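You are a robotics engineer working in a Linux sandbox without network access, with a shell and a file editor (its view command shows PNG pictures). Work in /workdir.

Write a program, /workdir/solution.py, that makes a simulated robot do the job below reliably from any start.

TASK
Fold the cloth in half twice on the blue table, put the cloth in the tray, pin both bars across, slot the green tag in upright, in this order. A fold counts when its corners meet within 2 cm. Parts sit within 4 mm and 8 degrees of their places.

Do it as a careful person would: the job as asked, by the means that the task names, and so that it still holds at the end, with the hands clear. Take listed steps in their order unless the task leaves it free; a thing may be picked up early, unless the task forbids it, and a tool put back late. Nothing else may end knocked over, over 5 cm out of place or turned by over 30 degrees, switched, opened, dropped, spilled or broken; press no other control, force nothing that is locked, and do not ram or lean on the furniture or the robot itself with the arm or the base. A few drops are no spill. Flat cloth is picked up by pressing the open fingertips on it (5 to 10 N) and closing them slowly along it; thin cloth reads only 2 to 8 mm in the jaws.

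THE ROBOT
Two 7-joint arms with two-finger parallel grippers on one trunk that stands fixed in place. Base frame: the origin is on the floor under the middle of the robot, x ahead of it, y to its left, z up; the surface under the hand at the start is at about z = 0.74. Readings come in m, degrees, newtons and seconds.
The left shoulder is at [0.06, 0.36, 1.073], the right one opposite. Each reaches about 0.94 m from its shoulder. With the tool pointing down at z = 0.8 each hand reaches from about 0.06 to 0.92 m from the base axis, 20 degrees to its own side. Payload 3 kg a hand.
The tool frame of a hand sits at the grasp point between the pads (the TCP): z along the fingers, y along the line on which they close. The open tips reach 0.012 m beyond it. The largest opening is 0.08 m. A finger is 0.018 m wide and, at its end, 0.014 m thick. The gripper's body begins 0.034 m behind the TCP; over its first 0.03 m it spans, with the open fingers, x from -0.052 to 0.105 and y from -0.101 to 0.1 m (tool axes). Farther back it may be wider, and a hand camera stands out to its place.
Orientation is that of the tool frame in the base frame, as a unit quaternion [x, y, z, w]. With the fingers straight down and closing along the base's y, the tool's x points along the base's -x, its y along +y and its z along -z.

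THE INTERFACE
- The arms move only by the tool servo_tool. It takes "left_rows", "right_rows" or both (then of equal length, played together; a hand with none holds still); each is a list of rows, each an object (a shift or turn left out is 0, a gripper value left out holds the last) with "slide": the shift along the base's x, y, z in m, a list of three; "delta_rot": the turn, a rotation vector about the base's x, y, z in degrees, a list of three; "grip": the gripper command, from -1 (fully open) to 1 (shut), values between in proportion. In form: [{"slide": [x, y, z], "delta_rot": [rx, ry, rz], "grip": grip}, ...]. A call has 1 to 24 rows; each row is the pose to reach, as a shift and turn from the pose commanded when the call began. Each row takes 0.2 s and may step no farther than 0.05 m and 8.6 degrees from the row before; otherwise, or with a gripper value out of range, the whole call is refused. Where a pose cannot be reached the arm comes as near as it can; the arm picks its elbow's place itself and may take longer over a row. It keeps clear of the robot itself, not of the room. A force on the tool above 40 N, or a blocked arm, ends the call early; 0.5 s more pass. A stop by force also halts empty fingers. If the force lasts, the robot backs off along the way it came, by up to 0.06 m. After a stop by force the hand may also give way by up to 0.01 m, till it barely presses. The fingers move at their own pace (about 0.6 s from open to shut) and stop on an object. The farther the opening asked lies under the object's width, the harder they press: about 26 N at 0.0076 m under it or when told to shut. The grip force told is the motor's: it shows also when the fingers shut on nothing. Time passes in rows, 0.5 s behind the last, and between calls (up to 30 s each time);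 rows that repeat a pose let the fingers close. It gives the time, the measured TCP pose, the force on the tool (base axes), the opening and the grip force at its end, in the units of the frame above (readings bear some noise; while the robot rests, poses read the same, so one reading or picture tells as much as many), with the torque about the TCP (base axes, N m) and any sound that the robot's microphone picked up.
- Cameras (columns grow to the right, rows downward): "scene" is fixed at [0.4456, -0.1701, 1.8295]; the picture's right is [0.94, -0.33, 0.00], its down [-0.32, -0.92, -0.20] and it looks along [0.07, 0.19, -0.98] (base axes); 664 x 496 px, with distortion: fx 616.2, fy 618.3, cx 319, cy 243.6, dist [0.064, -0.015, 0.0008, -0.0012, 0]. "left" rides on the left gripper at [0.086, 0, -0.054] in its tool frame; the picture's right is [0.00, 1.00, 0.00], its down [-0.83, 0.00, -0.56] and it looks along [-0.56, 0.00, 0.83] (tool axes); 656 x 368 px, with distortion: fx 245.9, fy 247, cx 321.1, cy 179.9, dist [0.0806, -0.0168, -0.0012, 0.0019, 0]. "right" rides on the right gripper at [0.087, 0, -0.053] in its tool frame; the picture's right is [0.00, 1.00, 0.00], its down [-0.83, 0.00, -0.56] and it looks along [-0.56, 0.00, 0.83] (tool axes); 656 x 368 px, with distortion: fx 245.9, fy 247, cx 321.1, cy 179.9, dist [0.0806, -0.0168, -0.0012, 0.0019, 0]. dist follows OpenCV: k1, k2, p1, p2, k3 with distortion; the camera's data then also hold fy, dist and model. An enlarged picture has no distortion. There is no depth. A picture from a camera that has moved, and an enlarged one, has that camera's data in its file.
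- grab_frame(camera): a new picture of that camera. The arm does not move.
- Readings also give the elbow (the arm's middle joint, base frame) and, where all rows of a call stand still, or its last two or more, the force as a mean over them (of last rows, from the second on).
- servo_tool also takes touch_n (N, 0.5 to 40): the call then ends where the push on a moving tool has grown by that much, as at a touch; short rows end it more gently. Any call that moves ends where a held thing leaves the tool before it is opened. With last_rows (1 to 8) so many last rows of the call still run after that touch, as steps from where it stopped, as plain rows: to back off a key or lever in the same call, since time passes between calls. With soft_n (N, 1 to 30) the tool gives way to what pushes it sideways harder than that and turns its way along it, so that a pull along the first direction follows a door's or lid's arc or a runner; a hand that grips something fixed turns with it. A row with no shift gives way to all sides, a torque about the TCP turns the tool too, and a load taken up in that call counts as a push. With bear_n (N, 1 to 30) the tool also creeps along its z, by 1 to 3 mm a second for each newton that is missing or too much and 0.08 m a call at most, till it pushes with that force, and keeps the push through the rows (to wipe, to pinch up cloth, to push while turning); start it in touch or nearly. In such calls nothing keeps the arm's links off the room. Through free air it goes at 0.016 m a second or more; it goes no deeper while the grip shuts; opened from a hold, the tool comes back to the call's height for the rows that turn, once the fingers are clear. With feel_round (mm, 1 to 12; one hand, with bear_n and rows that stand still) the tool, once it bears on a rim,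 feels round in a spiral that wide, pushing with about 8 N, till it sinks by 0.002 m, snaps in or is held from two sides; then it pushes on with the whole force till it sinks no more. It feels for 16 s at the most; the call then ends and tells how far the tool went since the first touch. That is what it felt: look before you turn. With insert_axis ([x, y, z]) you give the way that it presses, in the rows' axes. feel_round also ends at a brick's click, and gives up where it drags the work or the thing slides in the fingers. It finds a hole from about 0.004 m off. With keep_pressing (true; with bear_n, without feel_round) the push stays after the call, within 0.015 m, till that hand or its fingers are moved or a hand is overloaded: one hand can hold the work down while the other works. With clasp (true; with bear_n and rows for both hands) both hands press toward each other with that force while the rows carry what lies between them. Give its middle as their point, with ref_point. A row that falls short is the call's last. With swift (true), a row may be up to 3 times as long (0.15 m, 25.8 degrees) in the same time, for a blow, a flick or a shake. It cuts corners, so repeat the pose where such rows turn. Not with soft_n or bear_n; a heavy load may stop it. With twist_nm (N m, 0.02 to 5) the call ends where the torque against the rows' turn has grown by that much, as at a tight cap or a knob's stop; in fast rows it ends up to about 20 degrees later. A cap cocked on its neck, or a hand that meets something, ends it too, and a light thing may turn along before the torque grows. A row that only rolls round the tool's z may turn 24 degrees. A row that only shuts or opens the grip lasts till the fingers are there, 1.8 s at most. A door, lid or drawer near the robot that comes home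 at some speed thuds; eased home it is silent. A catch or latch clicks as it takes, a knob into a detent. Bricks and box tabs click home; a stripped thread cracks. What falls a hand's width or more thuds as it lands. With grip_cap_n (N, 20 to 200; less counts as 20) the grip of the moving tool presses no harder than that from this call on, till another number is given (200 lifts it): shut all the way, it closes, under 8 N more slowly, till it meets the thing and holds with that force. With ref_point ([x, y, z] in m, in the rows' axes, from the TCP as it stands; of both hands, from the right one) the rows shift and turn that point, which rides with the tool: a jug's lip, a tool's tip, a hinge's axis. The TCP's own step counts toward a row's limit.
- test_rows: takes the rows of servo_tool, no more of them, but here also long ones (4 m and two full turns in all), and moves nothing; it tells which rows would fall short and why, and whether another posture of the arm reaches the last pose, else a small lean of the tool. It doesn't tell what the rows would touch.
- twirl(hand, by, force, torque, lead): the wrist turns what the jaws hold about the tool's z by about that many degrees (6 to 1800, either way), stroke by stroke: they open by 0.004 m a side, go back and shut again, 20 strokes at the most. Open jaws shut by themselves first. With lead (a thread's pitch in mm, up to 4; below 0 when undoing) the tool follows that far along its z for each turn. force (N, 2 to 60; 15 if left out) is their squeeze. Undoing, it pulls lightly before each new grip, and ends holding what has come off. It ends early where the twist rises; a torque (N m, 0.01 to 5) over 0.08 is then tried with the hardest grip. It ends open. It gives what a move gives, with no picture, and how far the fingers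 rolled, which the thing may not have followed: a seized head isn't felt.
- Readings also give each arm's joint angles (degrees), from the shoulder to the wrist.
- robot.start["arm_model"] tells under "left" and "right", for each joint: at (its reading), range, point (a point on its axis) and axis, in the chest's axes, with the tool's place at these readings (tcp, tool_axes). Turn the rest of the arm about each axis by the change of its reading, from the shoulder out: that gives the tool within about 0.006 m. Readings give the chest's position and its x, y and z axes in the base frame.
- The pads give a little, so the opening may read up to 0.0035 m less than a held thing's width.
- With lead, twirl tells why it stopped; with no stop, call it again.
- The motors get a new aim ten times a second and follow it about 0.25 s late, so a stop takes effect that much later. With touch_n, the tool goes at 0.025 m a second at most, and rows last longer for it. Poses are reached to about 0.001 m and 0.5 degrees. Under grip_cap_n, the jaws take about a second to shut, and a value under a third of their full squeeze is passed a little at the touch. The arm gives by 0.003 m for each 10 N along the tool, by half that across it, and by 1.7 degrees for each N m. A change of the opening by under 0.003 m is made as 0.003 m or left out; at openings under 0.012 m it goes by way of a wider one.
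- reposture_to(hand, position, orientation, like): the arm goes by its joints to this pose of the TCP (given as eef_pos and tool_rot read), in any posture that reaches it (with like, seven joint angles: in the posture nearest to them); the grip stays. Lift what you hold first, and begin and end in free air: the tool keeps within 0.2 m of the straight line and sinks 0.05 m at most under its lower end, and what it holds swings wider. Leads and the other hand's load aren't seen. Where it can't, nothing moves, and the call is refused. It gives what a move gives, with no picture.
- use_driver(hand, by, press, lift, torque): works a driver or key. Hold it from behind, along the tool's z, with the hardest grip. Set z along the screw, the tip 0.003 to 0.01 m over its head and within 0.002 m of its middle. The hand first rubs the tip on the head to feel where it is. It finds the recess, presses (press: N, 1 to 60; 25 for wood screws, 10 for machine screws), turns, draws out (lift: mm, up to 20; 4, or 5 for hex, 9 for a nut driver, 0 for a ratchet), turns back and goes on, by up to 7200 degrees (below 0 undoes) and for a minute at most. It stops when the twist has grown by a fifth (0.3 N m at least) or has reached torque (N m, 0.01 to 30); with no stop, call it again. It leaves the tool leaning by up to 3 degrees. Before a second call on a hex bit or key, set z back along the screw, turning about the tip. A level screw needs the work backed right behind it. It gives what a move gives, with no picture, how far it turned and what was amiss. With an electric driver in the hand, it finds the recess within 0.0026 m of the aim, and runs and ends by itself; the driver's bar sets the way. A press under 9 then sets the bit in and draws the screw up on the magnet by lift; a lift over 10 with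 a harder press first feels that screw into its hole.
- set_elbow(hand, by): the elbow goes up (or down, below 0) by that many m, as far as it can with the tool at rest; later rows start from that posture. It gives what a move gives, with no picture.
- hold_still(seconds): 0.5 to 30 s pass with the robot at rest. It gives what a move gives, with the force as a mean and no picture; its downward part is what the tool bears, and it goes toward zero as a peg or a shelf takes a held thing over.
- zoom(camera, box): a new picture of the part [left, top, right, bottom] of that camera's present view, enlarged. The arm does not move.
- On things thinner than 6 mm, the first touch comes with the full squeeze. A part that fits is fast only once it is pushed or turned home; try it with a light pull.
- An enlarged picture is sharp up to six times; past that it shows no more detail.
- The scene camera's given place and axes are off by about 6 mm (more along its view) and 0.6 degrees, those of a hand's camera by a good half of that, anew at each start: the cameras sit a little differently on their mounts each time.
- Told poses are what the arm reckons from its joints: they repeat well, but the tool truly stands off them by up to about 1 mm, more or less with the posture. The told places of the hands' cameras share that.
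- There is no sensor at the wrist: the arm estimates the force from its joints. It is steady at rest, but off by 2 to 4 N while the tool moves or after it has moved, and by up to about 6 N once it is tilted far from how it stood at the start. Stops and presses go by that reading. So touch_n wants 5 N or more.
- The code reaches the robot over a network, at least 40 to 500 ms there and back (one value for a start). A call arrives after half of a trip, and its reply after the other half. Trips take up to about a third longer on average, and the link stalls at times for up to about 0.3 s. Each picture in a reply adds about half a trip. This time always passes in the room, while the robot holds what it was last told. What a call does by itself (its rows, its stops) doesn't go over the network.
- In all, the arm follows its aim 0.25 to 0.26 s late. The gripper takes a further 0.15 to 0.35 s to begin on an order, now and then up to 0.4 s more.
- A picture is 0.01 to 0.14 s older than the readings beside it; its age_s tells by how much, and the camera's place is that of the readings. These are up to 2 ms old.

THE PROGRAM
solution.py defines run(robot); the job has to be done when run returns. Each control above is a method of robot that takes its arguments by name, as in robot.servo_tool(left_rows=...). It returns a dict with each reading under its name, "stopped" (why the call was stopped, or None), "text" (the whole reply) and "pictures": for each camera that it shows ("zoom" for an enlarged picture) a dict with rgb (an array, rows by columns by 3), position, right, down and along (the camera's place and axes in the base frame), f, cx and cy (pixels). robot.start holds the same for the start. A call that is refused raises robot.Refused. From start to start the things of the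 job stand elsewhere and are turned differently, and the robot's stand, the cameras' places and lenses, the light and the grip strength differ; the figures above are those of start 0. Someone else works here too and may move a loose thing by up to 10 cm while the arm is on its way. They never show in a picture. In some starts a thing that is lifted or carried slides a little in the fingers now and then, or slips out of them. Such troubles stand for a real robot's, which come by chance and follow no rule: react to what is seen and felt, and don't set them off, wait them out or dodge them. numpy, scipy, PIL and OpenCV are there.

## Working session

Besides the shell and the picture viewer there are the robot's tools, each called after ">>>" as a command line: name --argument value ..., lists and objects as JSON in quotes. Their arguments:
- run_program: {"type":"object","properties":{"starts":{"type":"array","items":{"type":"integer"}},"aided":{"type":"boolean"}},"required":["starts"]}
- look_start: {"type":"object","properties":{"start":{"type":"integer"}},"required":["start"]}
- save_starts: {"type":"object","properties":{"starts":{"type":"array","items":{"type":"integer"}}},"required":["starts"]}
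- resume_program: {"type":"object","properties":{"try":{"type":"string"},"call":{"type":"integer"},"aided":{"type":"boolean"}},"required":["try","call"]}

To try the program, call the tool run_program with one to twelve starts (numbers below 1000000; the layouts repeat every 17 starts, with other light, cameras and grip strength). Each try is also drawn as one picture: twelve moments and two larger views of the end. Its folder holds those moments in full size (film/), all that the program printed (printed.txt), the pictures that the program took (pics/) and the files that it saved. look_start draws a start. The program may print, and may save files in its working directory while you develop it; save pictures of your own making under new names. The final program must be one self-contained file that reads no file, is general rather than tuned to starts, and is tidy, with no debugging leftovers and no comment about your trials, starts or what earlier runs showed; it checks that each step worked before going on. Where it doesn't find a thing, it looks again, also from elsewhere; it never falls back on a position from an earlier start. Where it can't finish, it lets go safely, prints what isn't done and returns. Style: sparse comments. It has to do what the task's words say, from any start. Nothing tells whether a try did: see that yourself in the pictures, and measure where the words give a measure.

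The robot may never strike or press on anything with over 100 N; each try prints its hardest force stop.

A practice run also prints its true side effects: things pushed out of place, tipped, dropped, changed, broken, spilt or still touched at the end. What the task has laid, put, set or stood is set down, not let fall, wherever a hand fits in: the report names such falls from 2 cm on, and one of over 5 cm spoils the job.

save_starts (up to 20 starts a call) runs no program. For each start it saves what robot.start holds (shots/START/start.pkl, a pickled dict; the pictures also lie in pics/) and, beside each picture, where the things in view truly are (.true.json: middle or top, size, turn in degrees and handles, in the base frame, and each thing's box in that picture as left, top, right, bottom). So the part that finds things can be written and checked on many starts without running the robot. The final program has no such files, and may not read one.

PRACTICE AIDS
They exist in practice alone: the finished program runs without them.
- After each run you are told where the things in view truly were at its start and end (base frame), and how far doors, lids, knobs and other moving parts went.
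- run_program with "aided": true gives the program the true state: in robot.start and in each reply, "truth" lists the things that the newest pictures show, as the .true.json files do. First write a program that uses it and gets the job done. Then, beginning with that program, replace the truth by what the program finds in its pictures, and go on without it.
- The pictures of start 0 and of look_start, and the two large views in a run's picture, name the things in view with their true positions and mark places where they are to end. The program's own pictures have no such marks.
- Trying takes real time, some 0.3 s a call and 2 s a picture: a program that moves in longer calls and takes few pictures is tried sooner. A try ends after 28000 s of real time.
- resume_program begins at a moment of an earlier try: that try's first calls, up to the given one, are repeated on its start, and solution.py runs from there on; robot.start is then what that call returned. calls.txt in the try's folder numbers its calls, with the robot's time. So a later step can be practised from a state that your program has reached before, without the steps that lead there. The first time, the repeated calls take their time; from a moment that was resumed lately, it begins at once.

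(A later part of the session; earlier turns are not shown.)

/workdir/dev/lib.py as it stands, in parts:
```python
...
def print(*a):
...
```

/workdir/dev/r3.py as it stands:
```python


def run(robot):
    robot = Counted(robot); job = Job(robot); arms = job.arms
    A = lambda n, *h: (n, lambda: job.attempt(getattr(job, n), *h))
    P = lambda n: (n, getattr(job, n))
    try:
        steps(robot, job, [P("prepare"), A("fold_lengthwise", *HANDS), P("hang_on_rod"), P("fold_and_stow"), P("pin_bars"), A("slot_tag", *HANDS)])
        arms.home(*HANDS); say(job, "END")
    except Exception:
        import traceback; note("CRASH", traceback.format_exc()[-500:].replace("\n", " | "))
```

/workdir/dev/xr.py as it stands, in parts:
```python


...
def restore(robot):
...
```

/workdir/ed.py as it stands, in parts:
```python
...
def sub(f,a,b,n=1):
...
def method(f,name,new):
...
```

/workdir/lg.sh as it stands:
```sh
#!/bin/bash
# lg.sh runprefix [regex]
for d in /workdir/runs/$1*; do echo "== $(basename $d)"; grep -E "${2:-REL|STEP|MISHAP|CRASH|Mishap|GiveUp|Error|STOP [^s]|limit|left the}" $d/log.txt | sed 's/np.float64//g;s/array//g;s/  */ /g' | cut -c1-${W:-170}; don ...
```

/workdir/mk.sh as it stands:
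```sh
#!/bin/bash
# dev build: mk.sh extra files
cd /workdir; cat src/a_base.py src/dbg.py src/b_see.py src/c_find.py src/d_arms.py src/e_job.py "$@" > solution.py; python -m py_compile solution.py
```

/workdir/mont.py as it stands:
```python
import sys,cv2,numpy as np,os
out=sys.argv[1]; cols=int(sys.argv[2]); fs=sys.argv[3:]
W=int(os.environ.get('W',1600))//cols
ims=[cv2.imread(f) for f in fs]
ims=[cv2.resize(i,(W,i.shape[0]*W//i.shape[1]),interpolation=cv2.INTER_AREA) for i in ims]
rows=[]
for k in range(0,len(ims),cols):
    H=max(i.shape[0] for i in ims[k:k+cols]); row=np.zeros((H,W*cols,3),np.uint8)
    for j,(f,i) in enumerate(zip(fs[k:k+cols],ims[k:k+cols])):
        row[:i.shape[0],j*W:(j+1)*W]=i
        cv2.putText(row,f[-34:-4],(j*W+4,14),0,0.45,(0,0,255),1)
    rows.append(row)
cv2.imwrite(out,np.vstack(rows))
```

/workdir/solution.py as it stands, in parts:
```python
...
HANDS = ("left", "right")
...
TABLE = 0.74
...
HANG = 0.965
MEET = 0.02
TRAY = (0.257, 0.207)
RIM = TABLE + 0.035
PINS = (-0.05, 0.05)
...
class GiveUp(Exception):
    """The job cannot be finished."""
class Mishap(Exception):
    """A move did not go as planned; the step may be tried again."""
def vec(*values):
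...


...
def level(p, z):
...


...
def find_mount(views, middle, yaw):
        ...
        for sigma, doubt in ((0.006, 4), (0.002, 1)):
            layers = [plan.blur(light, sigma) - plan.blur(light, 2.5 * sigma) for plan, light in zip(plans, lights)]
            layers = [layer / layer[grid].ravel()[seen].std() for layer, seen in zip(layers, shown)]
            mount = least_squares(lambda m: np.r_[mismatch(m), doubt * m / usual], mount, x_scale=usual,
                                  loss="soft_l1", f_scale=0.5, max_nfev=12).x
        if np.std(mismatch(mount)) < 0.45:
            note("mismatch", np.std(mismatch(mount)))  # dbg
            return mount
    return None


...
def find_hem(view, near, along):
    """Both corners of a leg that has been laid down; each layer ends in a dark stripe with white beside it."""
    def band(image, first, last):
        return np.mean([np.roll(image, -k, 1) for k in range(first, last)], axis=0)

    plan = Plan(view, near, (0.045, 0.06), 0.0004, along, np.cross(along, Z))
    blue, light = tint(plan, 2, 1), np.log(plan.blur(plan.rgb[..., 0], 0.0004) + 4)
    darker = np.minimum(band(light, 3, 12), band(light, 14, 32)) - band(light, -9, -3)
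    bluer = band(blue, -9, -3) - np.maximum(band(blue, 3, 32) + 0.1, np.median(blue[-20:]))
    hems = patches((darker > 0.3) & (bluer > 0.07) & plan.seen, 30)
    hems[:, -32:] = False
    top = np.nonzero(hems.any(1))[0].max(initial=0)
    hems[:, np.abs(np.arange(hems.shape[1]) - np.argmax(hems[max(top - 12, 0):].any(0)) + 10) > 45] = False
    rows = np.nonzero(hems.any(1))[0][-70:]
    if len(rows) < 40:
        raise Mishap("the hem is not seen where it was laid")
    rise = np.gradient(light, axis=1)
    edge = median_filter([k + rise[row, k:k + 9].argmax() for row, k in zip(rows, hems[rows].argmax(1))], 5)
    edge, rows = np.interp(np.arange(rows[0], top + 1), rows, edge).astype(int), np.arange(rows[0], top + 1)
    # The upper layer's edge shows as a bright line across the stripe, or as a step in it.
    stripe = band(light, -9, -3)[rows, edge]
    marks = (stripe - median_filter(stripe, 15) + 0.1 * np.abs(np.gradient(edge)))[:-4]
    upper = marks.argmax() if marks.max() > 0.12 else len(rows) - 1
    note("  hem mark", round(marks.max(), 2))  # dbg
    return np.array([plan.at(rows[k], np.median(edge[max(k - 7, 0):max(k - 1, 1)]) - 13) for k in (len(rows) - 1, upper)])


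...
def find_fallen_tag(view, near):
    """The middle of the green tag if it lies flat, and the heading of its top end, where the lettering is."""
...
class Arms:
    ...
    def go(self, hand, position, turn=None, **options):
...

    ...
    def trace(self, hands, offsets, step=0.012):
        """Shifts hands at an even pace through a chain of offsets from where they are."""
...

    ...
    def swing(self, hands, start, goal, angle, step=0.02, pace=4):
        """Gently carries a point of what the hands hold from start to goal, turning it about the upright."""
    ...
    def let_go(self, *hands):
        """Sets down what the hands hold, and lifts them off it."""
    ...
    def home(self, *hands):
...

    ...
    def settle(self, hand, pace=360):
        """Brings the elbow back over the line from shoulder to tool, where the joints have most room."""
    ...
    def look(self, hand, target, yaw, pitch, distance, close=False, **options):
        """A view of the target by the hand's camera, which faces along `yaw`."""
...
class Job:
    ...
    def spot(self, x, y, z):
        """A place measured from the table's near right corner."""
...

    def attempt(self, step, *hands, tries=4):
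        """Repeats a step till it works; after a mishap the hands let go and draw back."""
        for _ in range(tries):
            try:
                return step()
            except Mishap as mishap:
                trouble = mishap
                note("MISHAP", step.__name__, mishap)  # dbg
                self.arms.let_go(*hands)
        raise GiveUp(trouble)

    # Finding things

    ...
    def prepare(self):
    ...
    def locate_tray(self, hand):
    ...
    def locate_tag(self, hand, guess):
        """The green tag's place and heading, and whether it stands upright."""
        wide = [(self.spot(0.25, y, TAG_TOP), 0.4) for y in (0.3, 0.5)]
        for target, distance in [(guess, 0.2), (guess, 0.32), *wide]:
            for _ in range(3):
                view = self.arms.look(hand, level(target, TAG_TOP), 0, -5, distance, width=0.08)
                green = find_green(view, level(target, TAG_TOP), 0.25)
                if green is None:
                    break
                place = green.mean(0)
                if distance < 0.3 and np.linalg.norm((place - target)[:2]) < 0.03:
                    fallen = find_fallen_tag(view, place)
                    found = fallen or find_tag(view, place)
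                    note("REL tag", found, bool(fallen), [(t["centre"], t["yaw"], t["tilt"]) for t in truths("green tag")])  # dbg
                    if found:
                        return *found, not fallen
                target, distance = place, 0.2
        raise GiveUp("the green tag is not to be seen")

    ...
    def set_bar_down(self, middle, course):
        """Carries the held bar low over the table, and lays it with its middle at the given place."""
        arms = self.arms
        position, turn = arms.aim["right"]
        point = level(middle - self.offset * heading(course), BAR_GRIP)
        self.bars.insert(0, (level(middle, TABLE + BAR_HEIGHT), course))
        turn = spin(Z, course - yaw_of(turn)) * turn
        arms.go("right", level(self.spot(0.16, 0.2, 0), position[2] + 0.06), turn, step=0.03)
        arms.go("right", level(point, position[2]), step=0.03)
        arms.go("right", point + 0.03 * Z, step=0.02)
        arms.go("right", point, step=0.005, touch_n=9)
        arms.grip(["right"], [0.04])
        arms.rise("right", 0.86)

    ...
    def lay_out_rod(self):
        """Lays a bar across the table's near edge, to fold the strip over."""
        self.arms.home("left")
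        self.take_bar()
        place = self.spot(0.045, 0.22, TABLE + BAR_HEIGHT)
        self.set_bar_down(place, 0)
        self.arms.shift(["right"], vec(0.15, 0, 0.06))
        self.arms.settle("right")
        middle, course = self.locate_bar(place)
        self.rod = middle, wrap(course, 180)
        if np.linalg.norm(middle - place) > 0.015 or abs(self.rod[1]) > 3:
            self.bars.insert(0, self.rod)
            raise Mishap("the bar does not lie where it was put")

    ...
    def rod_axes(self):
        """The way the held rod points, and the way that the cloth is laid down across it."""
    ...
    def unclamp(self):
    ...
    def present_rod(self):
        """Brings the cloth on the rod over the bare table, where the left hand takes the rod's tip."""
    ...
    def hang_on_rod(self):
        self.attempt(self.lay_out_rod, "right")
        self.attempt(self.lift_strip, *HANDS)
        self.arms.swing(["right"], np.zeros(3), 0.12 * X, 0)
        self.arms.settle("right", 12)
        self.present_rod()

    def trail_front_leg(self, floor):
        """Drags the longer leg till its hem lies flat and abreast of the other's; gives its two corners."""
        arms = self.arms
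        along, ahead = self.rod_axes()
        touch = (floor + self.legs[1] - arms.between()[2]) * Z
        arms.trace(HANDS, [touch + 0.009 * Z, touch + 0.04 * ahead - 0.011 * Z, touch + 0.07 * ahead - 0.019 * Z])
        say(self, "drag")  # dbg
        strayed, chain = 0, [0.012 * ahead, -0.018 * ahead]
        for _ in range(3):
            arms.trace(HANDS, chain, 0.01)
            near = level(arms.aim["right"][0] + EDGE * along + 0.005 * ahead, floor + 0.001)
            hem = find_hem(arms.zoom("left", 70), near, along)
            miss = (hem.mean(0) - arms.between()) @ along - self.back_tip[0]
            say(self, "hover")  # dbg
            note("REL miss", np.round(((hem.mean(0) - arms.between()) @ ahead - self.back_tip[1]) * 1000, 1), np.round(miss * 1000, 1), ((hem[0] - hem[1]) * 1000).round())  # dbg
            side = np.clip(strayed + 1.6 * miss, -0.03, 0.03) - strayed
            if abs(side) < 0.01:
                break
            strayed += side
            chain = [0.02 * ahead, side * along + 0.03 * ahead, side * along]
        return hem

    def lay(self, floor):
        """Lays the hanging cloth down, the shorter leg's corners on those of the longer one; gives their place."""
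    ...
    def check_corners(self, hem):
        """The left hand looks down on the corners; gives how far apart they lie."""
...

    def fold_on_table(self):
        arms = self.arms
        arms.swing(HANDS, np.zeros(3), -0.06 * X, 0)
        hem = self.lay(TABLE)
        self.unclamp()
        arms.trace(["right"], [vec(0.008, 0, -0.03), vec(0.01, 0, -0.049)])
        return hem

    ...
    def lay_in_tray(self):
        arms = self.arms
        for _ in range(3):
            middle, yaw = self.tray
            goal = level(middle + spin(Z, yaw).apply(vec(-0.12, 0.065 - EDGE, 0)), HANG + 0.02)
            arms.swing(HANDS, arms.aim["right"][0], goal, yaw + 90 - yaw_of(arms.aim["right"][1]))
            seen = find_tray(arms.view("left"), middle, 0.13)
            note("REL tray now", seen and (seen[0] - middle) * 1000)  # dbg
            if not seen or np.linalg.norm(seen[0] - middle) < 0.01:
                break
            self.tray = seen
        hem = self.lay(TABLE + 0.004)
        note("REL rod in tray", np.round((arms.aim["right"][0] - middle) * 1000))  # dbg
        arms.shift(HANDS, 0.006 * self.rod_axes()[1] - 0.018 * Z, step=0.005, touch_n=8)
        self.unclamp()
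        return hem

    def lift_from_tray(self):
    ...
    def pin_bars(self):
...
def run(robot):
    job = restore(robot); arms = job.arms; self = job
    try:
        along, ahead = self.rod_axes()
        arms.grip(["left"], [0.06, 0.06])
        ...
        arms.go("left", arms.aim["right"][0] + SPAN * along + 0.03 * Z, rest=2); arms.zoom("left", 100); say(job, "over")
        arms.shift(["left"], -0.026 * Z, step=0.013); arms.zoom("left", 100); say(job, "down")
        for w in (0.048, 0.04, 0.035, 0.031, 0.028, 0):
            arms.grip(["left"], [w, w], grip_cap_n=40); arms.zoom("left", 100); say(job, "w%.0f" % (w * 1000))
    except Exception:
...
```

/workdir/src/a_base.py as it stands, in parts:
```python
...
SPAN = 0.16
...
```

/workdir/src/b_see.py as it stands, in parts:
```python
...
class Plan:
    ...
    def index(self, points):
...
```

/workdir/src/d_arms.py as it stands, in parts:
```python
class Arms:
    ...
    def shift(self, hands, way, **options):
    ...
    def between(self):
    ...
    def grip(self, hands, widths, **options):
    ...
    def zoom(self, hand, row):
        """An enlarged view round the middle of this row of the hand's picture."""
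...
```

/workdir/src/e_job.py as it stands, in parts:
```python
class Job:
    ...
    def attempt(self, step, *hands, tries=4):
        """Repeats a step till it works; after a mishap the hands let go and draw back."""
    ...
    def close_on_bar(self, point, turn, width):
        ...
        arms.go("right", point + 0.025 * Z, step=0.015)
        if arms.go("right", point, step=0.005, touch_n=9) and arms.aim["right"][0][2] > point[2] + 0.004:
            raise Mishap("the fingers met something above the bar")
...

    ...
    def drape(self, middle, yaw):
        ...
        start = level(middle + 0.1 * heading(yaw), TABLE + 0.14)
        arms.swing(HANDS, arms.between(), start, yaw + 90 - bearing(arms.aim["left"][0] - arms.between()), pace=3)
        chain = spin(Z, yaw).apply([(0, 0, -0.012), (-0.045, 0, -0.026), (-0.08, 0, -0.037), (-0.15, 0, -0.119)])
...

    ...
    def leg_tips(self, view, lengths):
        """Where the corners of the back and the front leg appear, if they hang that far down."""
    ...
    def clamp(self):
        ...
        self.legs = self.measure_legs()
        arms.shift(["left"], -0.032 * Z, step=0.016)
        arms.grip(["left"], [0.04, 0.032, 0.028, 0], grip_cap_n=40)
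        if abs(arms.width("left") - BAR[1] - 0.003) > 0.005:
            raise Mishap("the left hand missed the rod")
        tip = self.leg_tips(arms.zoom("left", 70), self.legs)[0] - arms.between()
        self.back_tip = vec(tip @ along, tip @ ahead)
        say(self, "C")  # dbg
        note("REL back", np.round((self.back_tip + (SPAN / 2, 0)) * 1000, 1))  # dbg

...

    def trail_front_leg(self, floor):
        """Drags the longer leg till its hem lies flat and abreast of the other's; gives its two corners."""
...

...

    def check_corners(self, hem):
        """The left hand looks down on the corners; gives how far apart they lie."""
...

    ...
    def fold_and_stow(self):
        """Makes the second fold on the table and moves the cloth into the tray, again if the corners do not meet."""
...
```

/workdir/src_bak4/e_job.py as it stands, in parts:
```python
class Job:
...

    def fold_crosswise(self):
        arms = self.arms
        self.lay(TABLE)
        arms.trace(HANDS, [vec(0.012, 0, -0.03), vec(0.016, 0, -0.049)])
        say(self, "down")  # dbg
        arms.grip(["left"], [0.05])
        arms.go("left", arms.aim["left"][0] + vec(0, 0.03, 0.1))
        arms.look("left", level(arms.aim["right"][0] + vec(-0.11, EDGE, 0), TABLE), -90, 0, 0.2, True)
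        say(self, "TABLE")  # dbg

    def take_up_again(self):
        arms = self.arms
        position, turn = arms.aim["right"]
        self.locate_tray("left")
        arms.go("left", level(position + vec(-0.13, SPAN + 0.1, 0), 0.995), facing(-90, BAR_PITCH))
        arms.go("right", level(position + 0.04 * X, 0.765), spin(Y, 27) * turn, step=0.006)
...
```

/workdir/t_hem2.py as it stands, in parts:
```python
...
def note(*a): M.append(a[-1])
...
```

View /workdir/view/b.png

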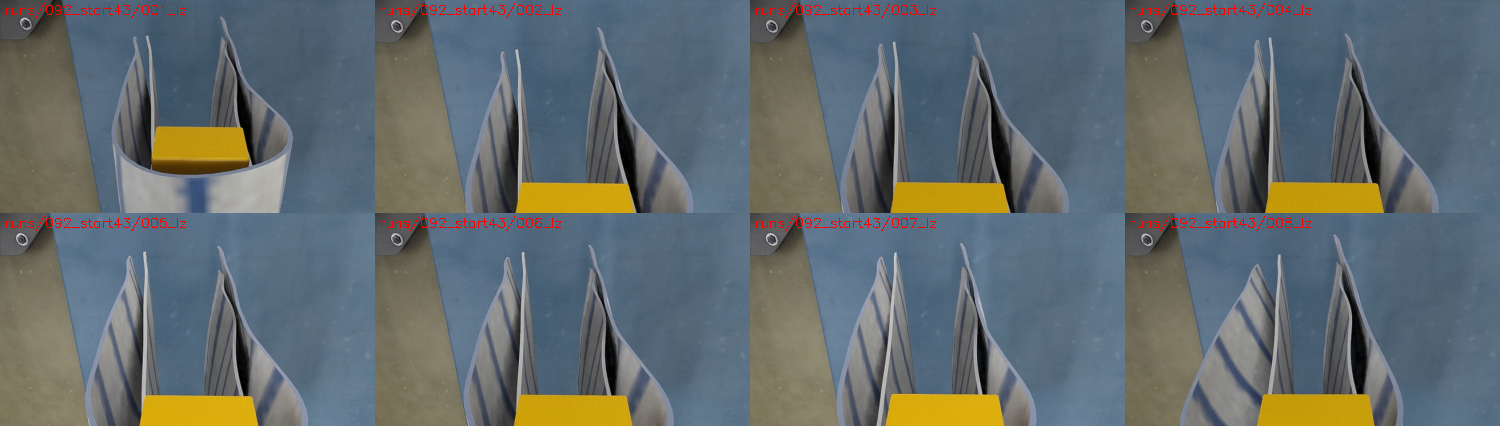

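```bash
cd /workdir && python3 - <<'E'
from ed import *
sub(J,'''        arms.shift(["left"], -0.032 * Z, step=0.016)
        arms.grip(["left"], [0.04, 0.032, 0.028, 0], grip_cap_n=40)''','''        arms.shift(["left"], -0.026 * Z, step=0.013)
        arms.grip(["left"], [*np.repeat([0.048, 0.04, 0.035, 0.031, 0.028], 2), 0], grip_cap_n=40)''')
sub(J,'''        tip = self.leg_tips(arms.zoom("left", 70), self.legs)[0] - arms.between()''','''        tip = self.leg_tips(arms.zoom("left", 70), self.legs)[0] - arms.aim["right"][0]''')
sub(J,"np.round((self.back_tip + (SPAN / 2, 0)) * 1000, 1)","np.round(self.back_tip * 1000, 1)")
s=open(J).read(); a=s.index("    def trail_front_leg"); b=s.index("    def check_corners")
s=s[:a]+s[a:b].replace("arms.between()",'arms.aim["right"][0]')+s[b:]; open(J,'w').write(s)
E
cat > dev/x3.py <<'E'


def run(robot):
    job = restore(robot); arms = job.arms; self = job
    try:
        job.attempt(job.clamp); job.fold_and_stow()
    except Exception:
        import traceback; note("CRASH", traceback.format_exc()[-400:].replace("\n", " | "))
E
./mk.sh dev/xr.py dev/x3.py
```

```text
(no output)
```

>>> resume_program --try "090_start43" --call 85 --aided true

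```text
start 43: the program ran to its end; ended at 379 s after 98 calls; force stops 0; side effects: ks bar is still touched; picture: runs/093_start43/film.png
truly, at the start (base frame, m): cloth middle [0.566, -0.136, 0.741], its own corners [[0.44, 0.057, 0.741], [0.424, -0.303, 0.742], [0.683, -0.323, 0.741], [0.699, 0.036, 0.741]], 100% lying open; blue table top [0.699, 0.315, 0.74], turned -90.0 degrees; tray top [0.595, 0.215, 0.744], turned -90.0 degrees; keeper bar middle [0.76, -0.18, 0.748], turned -87.0 degrees; keeper bar middle [0.876, -0.097, 0.748], turned -90.0 degrees; green tag middle [0.755, 0.03, 0.78], turned -90.0 degrees; tray middle [0.589, 0.215, 0.767], turned -90.0 degrees; leaflet middle [0.893, 0.325, 0.873], turned -90.0 degrees; swatch pad middle [0.65, 0.415, 0.752], turned -180.0 degrees; red tag middle [0.815, 0.03, 0.78], turned -90.0 degrees; binding roll middle [0.51, 0.415, 0.756], turned 90.0 degrees; brown mailer right inner wall middle [0.57, 0.513, 0.741], turned to 0.0 degrees (shut 90.0, open 0.0)
truly, at the end (base frame, m): cloth middle [0.613, 0.19, 0.753], its own corners [[0.533, 0.252, 0.748], [0.543, 0.257, 0.747], [0.539, 0.258, 0.745], [0.543, 0.263, 0.749]], 27% lying open; blue table top [0.699, 0.315, 0.74], turned -90.0 degrees; tray top [0.595, 0.215, 0.744], turned -90.0 degrees; keeper bar middle [0.624, -0.042, 0.785], turned -90.0 degrees; keeper bar middle [0.876, -0.097, 0.748], turned -90.0 degrees; green tag middle [0.755, 0.03, 0.78], turned -90.0 degrees; red tag middle [0.815, 0.03, 0.78], turned -90.0 degrees; binding roll middle [0.51, 0.415, 0.756], turned 90.0 degrees; brown mailer right front ear middle [0.478, 0.582, 0.741], turned to -0.0 degrees (shut 90.0, open 0.0); label roll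 middle [0.94, -0.055, 0.76], turned 90.0 degrees; label roll middle [0.948, -0.13, 0.76], turned 90.0 degrees; label roll middle [0.94, -0.205, 0.76], turned 90.0 degrees; brown mailer right inner wall middle [0.57, 0.513, 0.741], turned to 0.0 degrees (shut 90.0, open 0.0); tray middle [0.589, 0.215, 0.767], turned -90.0 degrees; brown mailer right wall top middle [0.57, 0.545, 0.741], turned to 0.0 degrees (shut 90.0, open 0.0); brown mailer right outer wall middle [0.57, 0.577, 0.741], turned to 0.0 degrees (shut 90.0, open 0.0)
truly, parts that move: brown mailer right inner wall turns from 90 (shut) to 0 (open) degrees: 0 at the start, 0 to 0 on the way, 0 at the end; brown mailer right front ear turns from 90 (shut) to 0 (open) degrees: -0 at the start, -0 to -0 on the way, -0 at the end; brown mailer right wall top turns from 90 (shut) to 0 (open) degrees: 0 at the start, 0 to 0 on the way, 0 at the end; brown mailer right outer wall turns from 90 (shut) to 0 (open) degrees: 0 at the start, 0 to 0 on the way, 0 at the end; brown mailer front wall turns from 90 (shut) to 0 (open) degrees: 0 at the start, 0 to 0 on the way, 0 at the end; brown mailer right back ear turns from 90 (shut) to 0 (open) degrees: 0 at the start, 0 to 0 on the way, 0 at the end; brown mailer back wall turns from 90 (shut) to 0 (open) degrees: -0 at the start, -0 to -0 on the way, -0 at the end
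```

>>> resume_program --try "090_start22" --call 92 --aided true

```text
start 22: the program ran to its end; ended at 309 s after 64 calls; force stops 0; side effects: ks bar is still touched; picture: runs/094_start22/film.png
truly, at the start (base frame, m): cloth middle [0.53, -0.029, 0.741], its own corners [[0.395, 0.158, 0.741], [0.396, -0.202, 0.742], [0.656, -0.211, 0.741], [0.655, 0.149, 0.741]], 100% lying open; blue table top [0.649, 0.415, 0.74], turned -90.0 degrees; tray top [0.545, 0.315, 0.744], turned -90.0 degrees; keeper bar middle [0.704, -0.103, 0.748], turned -91.0 degrees; keeper bar middle [0.796, -0.103, 0.748], turned 71.0 degrees; green tag middle [0.705, 0.13, 0.78], turned -90.0 degrees; tray middle [0.539, 0.315, 0.767], turned -90.0 degrees; binding roll middle [0.46, 0.515, 0.756], turned 90.0 degrees; swatch pad middle [0.6, 0.515, 0.752], turned -180.0 degrees; red tag middle [0.765, 0.13, 0.78], turned -90.0 degrees; leaflet middle [0.843, 0.425, 0.873], turned -90.0 degrees
truly, at the end (base frame, m): cloth middle [0.545, 0.326, 0.751], its own corners [[0.453, 0.386, 0.747], [0.463, 0.373, 0.747], [0.463, 0.384, 0.745], [0.459, 0.387, 0.749]], 27% lying open; blue table top [0.649, 0.415, 0.74], turned -90.0 degrees; tray top [0.545, 0.315, 0.744], turned -90.0 degrees; keeper bar middle [0.555, 0.082, 0.785], turned -90.0 degrees; keeper bar middle [0.796, -0.103, 0.748], turned 71.0 degrees; green tag middle [0.705, 0.13, 0.78], turned -90.0 degrees; red tag middle [0.765, 0.13, 0.78], turned -90.0 degrees; binding roll middle [0.46, 0.515, 0.756], turned 90.0 degrees; tray middle [0.539, 0.315, 0.767], turned -90.0 degrees; label roll middle [0.89, 0.045, 0.76], turned 90.0 degrees; brown mailer right inner wall middle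 [0.52, 0.614, 0.741], turned to 0.0 degrees (shut 90.0, open 0.0); label roll middle [0.898, -0.03, 0.76], turned 90.0 degrees; swatch pad middle [0.6, 0.515, 0.752], turned -180.0 degrees; label roll middle [0.89, -0.105, 0.76], turned 90.0 degrees; brown mailer right front ear middle [0.428, 0.682, 0.741], turned to -0.0 degrees (shut 90.0, open 0.0); label roll middle [0.898, -0.18, 0.76], turned 90.0 degrees
truly, parts that move: brown mailer right inner wall turns from 90 (shut) to 0 (open) degrees: 0 at the start, 0 to 0 on the way, 0 at the end; brown mailer right wall top turns from 90 (shut) to 0 (open) degrees: 0 at the start, 0 to 0 on the way, 0 at the end; brown mailer right front ear turns from 90 (shut) to 0 (open) degrees: -0 at the start, -0 to -0 on the way, -0 at the end; brown mailer right outer wall turns from 90 (shut) to 0 (open) degrees: 0 at the start, 0 to 0 on the way, 0 at the end; brown mailer right back ear turns from 90 (shut) to 0 (open) degrees: 0 at the start, 0 to 0 on the way, 0 at the end
```

```bash
cd /workdir; W=130 ./lg.sh "09[34]" "REL (C|hover|miss|laid|free|est|back|tur)|CRASH|MISH"
```

```text
== 093_start43
 219.9 REL C x -28 -19 11 9 | u 202 202 189 202 | L 136 152 176 180 | GAP 57 top 0.976 p4
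 219.9 REL back [201.4 -21.6]
 227.2 REL hover x -30 -20 -10 -5 | u 198 199 187 202 | L 136 152 160 161 | GAP 36 top 0.913 p5
 227.2 REL miss 13.8 -6.8 [ 6. 15. 0.]
 229.8 REL hover x -27 -17 -0 7 | u 199 200 191 207 | L 137 153 161 161 | GAP 42 top 0.913 p6
 229.8 REL miss 25.1 -2.8 [ 7. 16. 0.]
 233.3 REL laid x -76 -75 -86 -79 | u 204 205 192 209 | L 66 68 69 71 | GAP 18 top 0.824 p6
 240.3 REL free x -86 -85 -96 -89 | u 203 205 191 209 | L 17 19 20 22 | GAP 19 top 0.789 p7
 240.3 REL estimate 20.9
 257.5 REL turned x -26 -21 10 17 | u 204 193 182 185 | L 133 150 180 188 | GAP 72 top 0.974 p7
 275.9 REL C x -22 -21 12 13 | u 202 192 188 189 | L 133 151 178 188 | GAP 66 top 0.977 p11
 275.9 REL back [198.6 -21.8]
 283.0 REL hover x -17 -15 -3 4 | u 203 193 184 191 | L 132 151 166 166 | GAP 42 top 0.919 p12
 283.0 REL miss 21.6 -11.4 [8. 7. 0.]
 285.9 REL hover x -17 -15 8 21 | u 203 193 189 200 | L 132 151 166 166 | GAP 51 top 0.919 p13
 285.9 REL miss 35.8 -5.6 [13. 10. 0.]
 289.8 REL laid x -86 -77 -89 -73 | u 198 197 188 202 | L 67 68 68 71 | GAP 21 top 0.823 p13
 301.3 REL free x -96 -88 -99 -83 | u 199 197 188 202 | L 18 19 19 22 | GAP 21 top 0.787 p14
 301.3 REL estimate 18.8
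 324.7 REL turned x -22 -25 10 22 | u 198 182 185 173 | L 129 152 180 196 | GAP 84 top 0.974 p15
 341.3 REL C x -24 -25 9 16 | u 200 184 188 177 | L 128 152 179 196 | GAP 82 top 0.975 p19
 341.3 REL back [195.4 -24. ]
 353.9 REL hover x -23 -21 -9 -14 | u 199 183 185 179 | L 128 152 168 168 | GAP 46 top 0.923 p21
 353.9 REL miss 16.0 -13.0 [-0. 5. 0.]
 356.9 REL hover x -23 -20 17 12 | u 199 184 191 192 | L 128 152 166 168 | GAP 56 top 0.923 p22
 356.9 REL miss 39.8 -4.2 [-3. 2. 0.]
 360.9 REL laid x -75 -85 -75 -79 | u 198 187 192 193 | L 63 64 65 67 | GAP 15 top 0.822 p22
 367.6 REL free x -81 -91 -81 -85 | u 199 188 193 194 | L 45 46 47 49 | GAP 15 top 0.806 p23
 367.6 REL estimate 8.0
 374.3 REL free x -79 -89 -79 -83 | u 389 378 383 384 | L 45 46 47 49 | GAP 15 top 0.797 p24
 374.3 REL estimate 7.6
== 094_start22
 214.6 REL C x -29 -25 13 24 | u 204 203 191 205 | L 136 152 177 180 | GAP 69 top 0.976 p4
 214.6 REL back [203.8 -26.5]
 221.6 REL hover x -31 -24 -7 -5 | u 203 204 191 204 | L 136 152 160 161 | GAP 36 top 0.913 p5
 221.6 REL miss 20.5 -6.8 [ 3. 13. 0.]
 224.2 REL hover x -28 -24 3 10 | u 204 204 195 210 | L 136 152 160 161 | GAP 46 top 0.913 p6
 224.2 REL miss 33.2 -2.6 [ 7. 14. 0.]
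 227.7 REL laid x -85 -92 -93 -87 | u 201 203 194 210 | L 66 68 69 71 | GAP 17 top 0.822 p6
 234.6 REL free x -96 -104 -105 -99 | u 201 202 193 209 | L 17 19 20 22 | GAP 17 top 0.779 p7
 234.6 REL estimate 15.7
 256.4 REL turned x -28 -26 14 14 | u 198 193 189 197 | L 138 153 181 186 | GAP 64 top 0.974 p8
 273.4 REL C x -29 -28 11 11 | u 201 197 192 199 | L 138 153 180 187 | GAP 63 top 0.974 p12
 273.4 REL back [197.4 -26.9]
 286.1 REL hover x -26 -24 -14 -15 | u 201 197 187 198 | L 137 153 162 164 | GAP 31 top 0.919 p14
 286.1 REL miss 12.5 -4.6 [-0. 11. 0.]
 290.1 REL laid x -90 -96 -86 -86 | u 200 200 187 198 | L 63 64 65 67 | GAP 16 top 0.821 p14
 297.0 REL free x -96 -102 -92 -92 | u 199 199 186 197 | L 45 47 47 49 | GAP 16 top 0.802 p15
 297.0 REL estimate 15.9
 304.2 REL free x -96 -102 -92 -92 | u 390 389 376 387 | L 45 47 47 49 | GAP 16 top 0.781 p16
 304.2 REL estimate 15.6
```

```bash
cd /workdir && W=120 ./lg.sh "08[0-8]" "REL (C |free|legs)" | grep -v legs | tail -32
```

```text
== 083_start3
 235.6 REL C x -46 -38 13 23 | u 203 198 189 202 | L 129 148 177 181 | GAP 86 top 0.976 p22
 280.6 REL C x -24 -27 14 16 | u 207 201 191 198 | L 135 151 178 184 | GAP 65 top 0.976 p28
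 306.0 REL free x -93 -91 -97 -92 | u 199 201 193 203 | L 62 63 64 66 | GAP 11 top 0.819 p31
== 083_start6
 203.2 REL C x -41 -36 13 26 | u 202 195 190 201 | L 132 151 179 184 | GAP 85 top 0.976 p21
 254.7 REL C x -30 -26 17 20 | u 212 207 197 207 | L 134 148 175 180 | GAP 68 top 0.977 p30
 277.2 REL free x -89 -88 -103 -105 | u 214 210 194 205 | L 46 48 48 50 | GAP 24 top 0.803 p32
== 084_start4
 230.1 REL C x -30 -27 18 19 | u 201 201 192 181 | L 132 154 178 190 | GAP 79 top 0.976 p24
 289.8 REL C x -24 -25 10 11 | u 205 203 196 171 | L 129 152 178 190 | GAP 78 top 0.976 p32
 315.7 REL free x -91 -106 -90 -96 | u 211 214 201 186 | L 48 50 50 50 | GAP 30 top 0.802 p35
== 084_start7
== 085_start3
== 086_start3
 261.6 REL free x -95 -103 -108 -104 | u 204 204 194 209 | L 18 20 21 23 | GAP 17 top 0.787 p3
 270.8 REL C x -30 -25 3 13 | u 212 218 185 200 | L 120 128 168 179 | GAP 74 top 0.982 p4
 297.1 REL free x -67 -68 -89 -83 | u 217 224 198 213 | L 62 65 62 65 | GAP 33 top 0.822 p7
 314.2 REL C x -22 -13 -2 13 | u 205 203 178 188 | L 130 149 174 185 | GAP 67 top 0.999 p8
 339.9 REL free x -70 -85 -78 -70 | u 212 211 189 203 | L 63 65 64 65 | GAP 24 top 0.82 p11
== 087_start2
== 087_start6
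== 088_start4
== 088_start7
 210.6 REL C x -28 -21 12 24 | u 206 203 191 202 | L 135 152 178 184 | GAP 72 top 0.976 p24
 233.6 REL free x -100 -107 -104 -99 | u 210 208 196 211 | L 19 20 21 23 | GAP 16 top 0.788 p27
 267.4 REL C x -26 -20 10 12 | u 205 198 196 206 | L 139 154 180 183 | GAP 58 top 0.974 p32
 290.8 REL free x -88 -85 -88 -88 | u 206 203 193 205 | L 46 47 48 50 | GAP 13 top 0.804 p35
 323.7 REL C x -25 -19 10 10 | u 207 195 200 210 | L 135 150 176 179 | GAP 56 top 0.996 p40
 347.2 REL free x -96 -70 -91 -88 | u 204 207 201 214 | L 21 20 21 23 | GAP 26 top 0.784 p42
 383.7 REL C x -34 -25 9 13 | u 215 202 205 214 | L 134 148 178 183 | GAP 68 top 0.976 p47
 408.9 REL free x -91 -75 -90 -88 | u 209 209 209 221 | L 47 48 49 50 | GAP 18 top 0.804 p51
```

View /workdir/runs/090_start43/film.png

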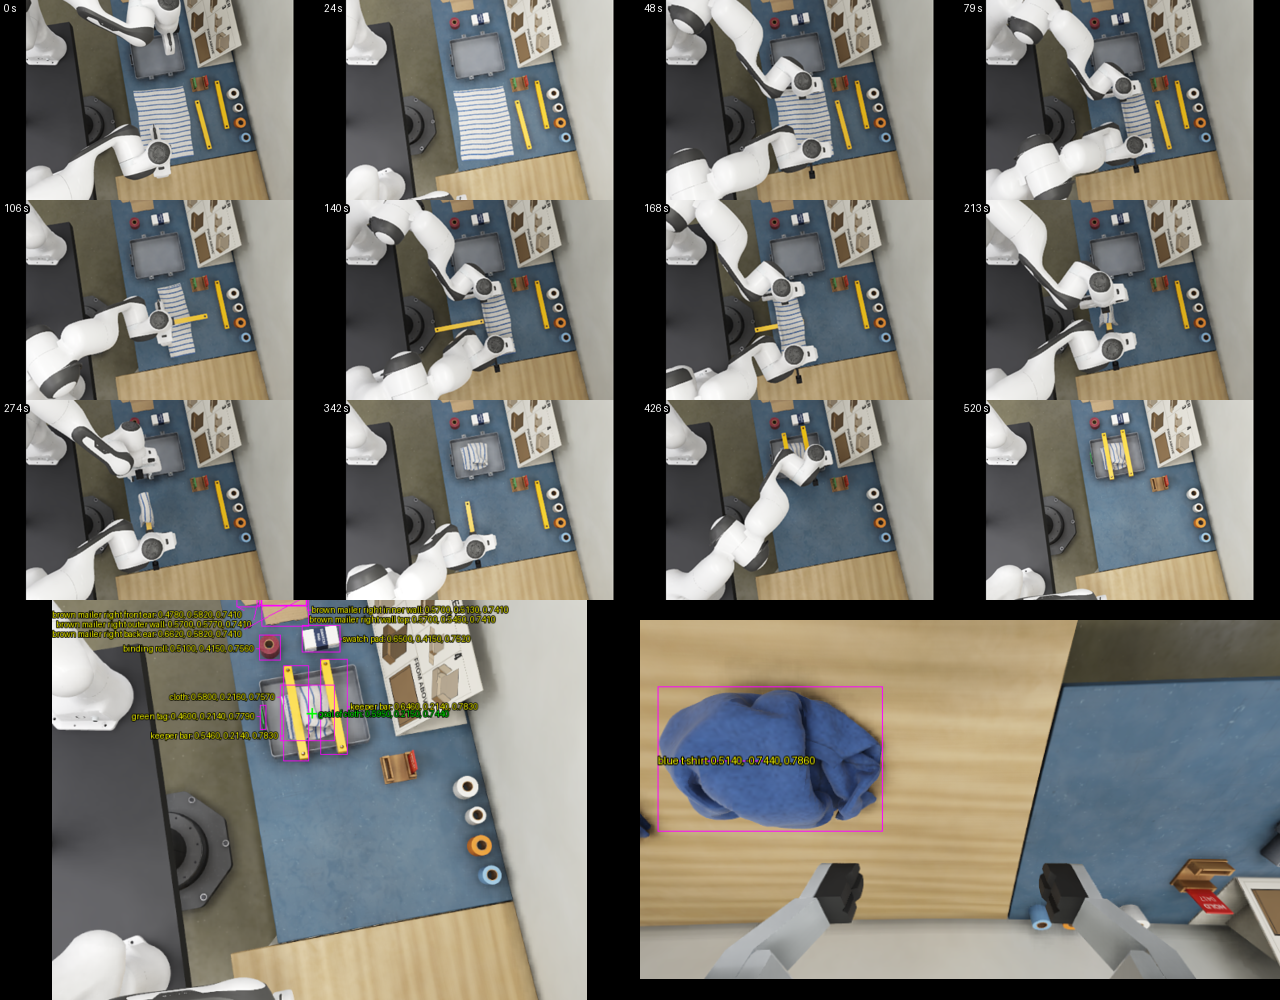

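```bash
cd /workdir && ls runs/090_start43/*.png | tail -24 | xargs -n1 basename | tr '\n' ' '; W=1500 python3 mont.py view/b.png 3 runs/090_start43/035_lz.png runs/090_start43/038_l.png runs/090_start43/047_r.png runs/090_start43/054_r.png runs/093_start43/024_lz.png runs/094_start22/016_lz.png
```

```text
033_lz.png 034_lz.png 035_lz.png 036_r.png 037_r.png 038_l.png 039_r.png 040_r.png 041_r.png 042_r.png 043_r.png 044_r.png 045_r.png 046_l.png 047_r.png 048_r.png 049_l.png 050_l.png 051_l.png 052_l.png 053_l.png 054_l.png 055_l.png film.png [ WARN:0@0.035] global loadsave.cpp:275 findDecoder imread_('runs/090_start43/054_r.png'): can't open/read file: check file path/integrity
Traceback (most recent call last):
  File "/workdir/mont.py", line 5, in <module>
    ims=[cv2.resize(i,(W,i.shape[0]*W//i.shape[1]),interpolation=cv2.INTER_AREA) for i in ims]
                         ^^^^^^^
AttributeError: 'NoneType' object has no attribute 'shape'
```

View /workdir/view/b.png

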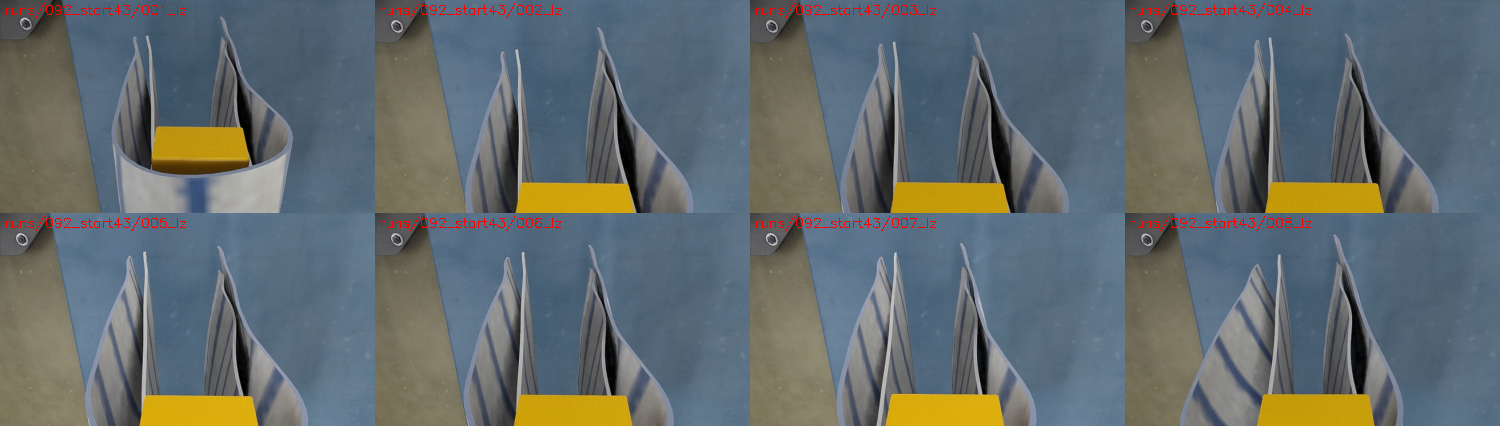

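```bash
cd /workdir && W=1500 python3 mont.py view/b.png 3 runs/090_start43/035_lz.png runs/090_start43/038_l.png runs/090_start43/048_r.png runs/090_start43/049_l.png runs/093_start43/024_lz.png runs/094_start22/016_lz.png
```

```text
(no output)
```

View /workdir/view/b.png

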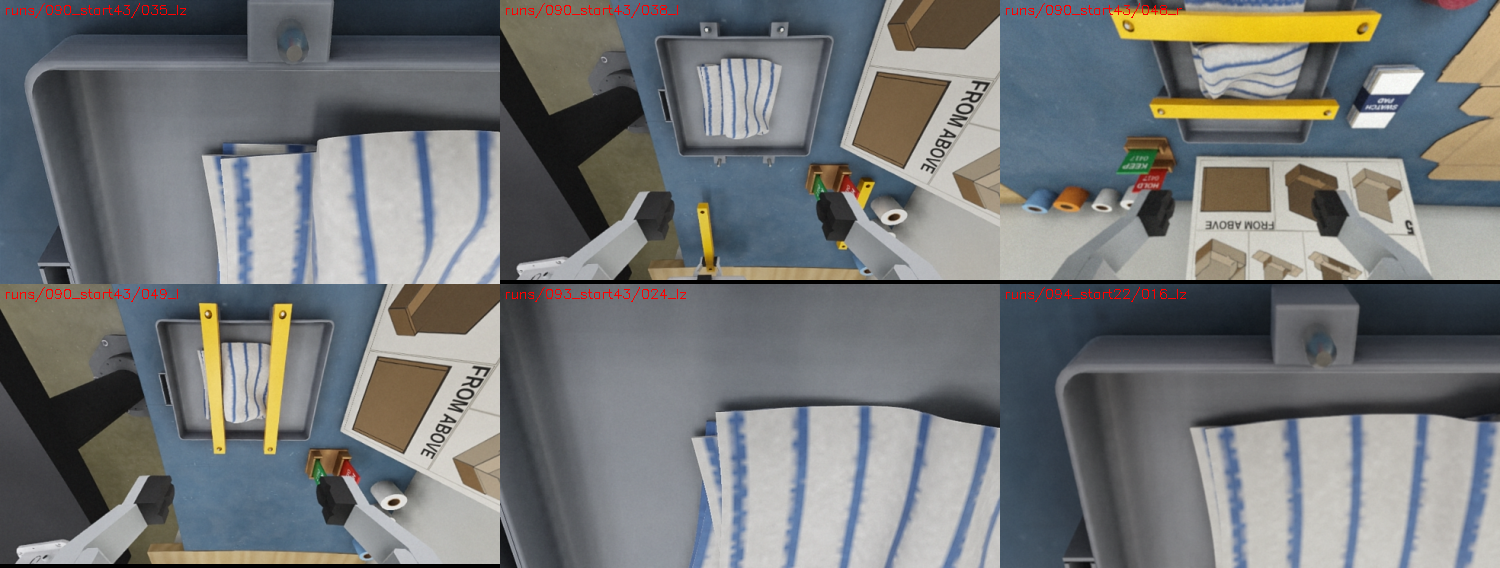

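```bash
cd /workdir && python3 - <<'E'
from ed import *
method(J,'fold_and_stow','''
    def stow(self):
        """Moves the folded cloth into the tray, again if the corners do not meet there, and draws the rod out."""
        self.attempt(self.take_up_again, "right")
        self.locate_tray("left")
        for slack in SLACKS:
            self.present_rod()
            hem = self.lay_in_tray()
            if self.check_corners(hem) < MEET + slack - 0.0015:
                break
            self.lift_from_tray()
        else:
            raise GiveUp("the cloth's corners do not meet in the tray")
        self.arms.shift(["right"], -0.19 * self.rod_axes()[0], step=0.012)
        if self.check_corners(hem) > MEET + 0.006:
            raise GiveUp("the fold came apart as the bar was drawn out")
        self.arms.home("left")
''')
method(J,'fold_on_table','''
    def fold_crosswise(self):
        """Lays the cloth down from the rod, again if its corners do not meet."""
        arms = self.arms
        for slack in SLACKS:
            self.present_rod()
            arms.swing(HANDS, np.zeros(3), -0.06 * X, 0)
            hem = self.lay(TABLE)
            self.unclamp()
            arms.trace(["right"], [vec(0.008, 0, -0.03), vec(0.01, 0, -0.049)])
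            if self.check_corners(hem) < MEET + slack:
                return
            self.attempt(self.take_up_again, "right")
        raise GiveUp("the cloth's corners do not meet")
''')
sub(J,'''        self.arms.settle("right", 12)
        self.present_rod()
''','''        self.arms.settle("right", 12)
''')
sub(B,"MEET = 0.02\n","MEET = 0.02\nSLACKS = (0, 0.001, 0.002, 0.003)\n")
sub(J,'''        note("REL rod in tray", np.round((arms.aim["right"][0] - middle) * 1000))  # dbg
        arms.shift(HANDS, 0.006 * self.rod_axes()[1] - 0.018 * Z, step=0.005, touch_n=8)
''','''        # Far enough on for the fold to fall flat, but short of the pin.
        position, ahead = arms.aim["right"][0], self.rod_axes()[1]
        onward = min((hem[0] - position) @ ahead + 0.098, (middle - position) @ ahead + PINS[1] - 0.02)
        note("REL rod in tray", np.round((position - middle) * 1000), round(onward * 1000))  # dbg
        arms.shift(HANDS, max(onward, 0) * ahead - 0.018 * Z, step=0.005, touch_n=8)
''')
sub(J,'''        self.arms.shift(["right"], vec(0.15, 0, 0.06))
        self.arms.settle("right")
''','''        self.arms.settle("right")
''')
sub(J,'''turn, step=0.03)
        arms.go("right", level(point, position[2]), step=0.03)
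''','''turn, step=0.03)
        arms.settle("right", 12)
        arms.go("right", level(point, position[2]), step=0.03)
''')
sub(J,'''level(self.spot(0.16, 0.2, 0), position[2] + 0.06), turn''','''self.spot(0.16, 0.2, max(position[2], 0.86)), turn''')
sub(J,'''                self.arms.let_go(*hands)
        raise''','''                self.arms.let_go(*hands)
                for hand in hands:
                    self.arms.settle(hand)
        raise''')
sub(J,'''            hem = find_hem(arms.zoom("left", 70), near, along)
''','''            hem = find_hem(arms.zoom("left", 70), near, along)
            if hem is None:
                chain = [0.03 * ahead, 0.012 * ahead]
                continue
''')
sub(J,'''            chain = [0.02 * ahead, side * along + 0.03 * ahead, side * along]
        return hem''','''            chain = [0.02 * ahead, side * along + 0.03 * ahead, side * along]
        if hem is None:
            raise GiveUp("the hem is not seen where it was laid")
        return hem''')
sub(F,'''        raise Mishap("the hem is not seen where it was laid")
    rise''','''        return None
    rise''')
sub(J,'''                    fallen = find_fallen_tag(view, place)
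''','''                    fallen = find_fallen_tag(view, place)
                    if fallen:
                        # Only a tag that lies flat keeps its outline when seen from elsewhere.
                        fallen = find_fallen_tag(self.arms.look(hand, fallen[0], 0, 22, 0.24), place)
''')
s=open(J).read()
s+='''
    def work(self):
        self.prepare()
        self.attempt(self.fold_lengthwise, *HANDS)
        self.hang_on_rod()
        self.fold_crosswise()
        self.to_do.pop(0)
        self.stow()
        self.to_do.pop(0)
        self.pin_bars()
        self.to_do.pop(0)
        self.attempt(self.slot_tag, *HANDS)
        self.to_do.pop(0)
'''
open(J,'w').write(s)
open('src/f_run.py','w').write('''

def run(robot):
    job = Job(robot)
    try:
        job.work()
    except (GiveUp, Mishap, robot.Refused) as trouble:
        print(f"Not done: {', '.join(job.to_do)} ({trouble}).")
        with suppress(robot.Refused):
            job.arms.let_go(*HANDS)
    else:
        print("Done.")
    with suppress(Mishap, robot.Refused):
        job.arms.home(*HANDS)
''')
s=open('dev/r3.py').read()
s=s.replace('P("fold_and_stow")','P("fold_crosswise"), P("stow")')
open('dev/r3.py','w').write(s)
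E
./mk.sh dev/r3.py && python3 -m pyflakes solution.py 2>&1 | head
```

```text
python3.13: No module named pyflakes
```

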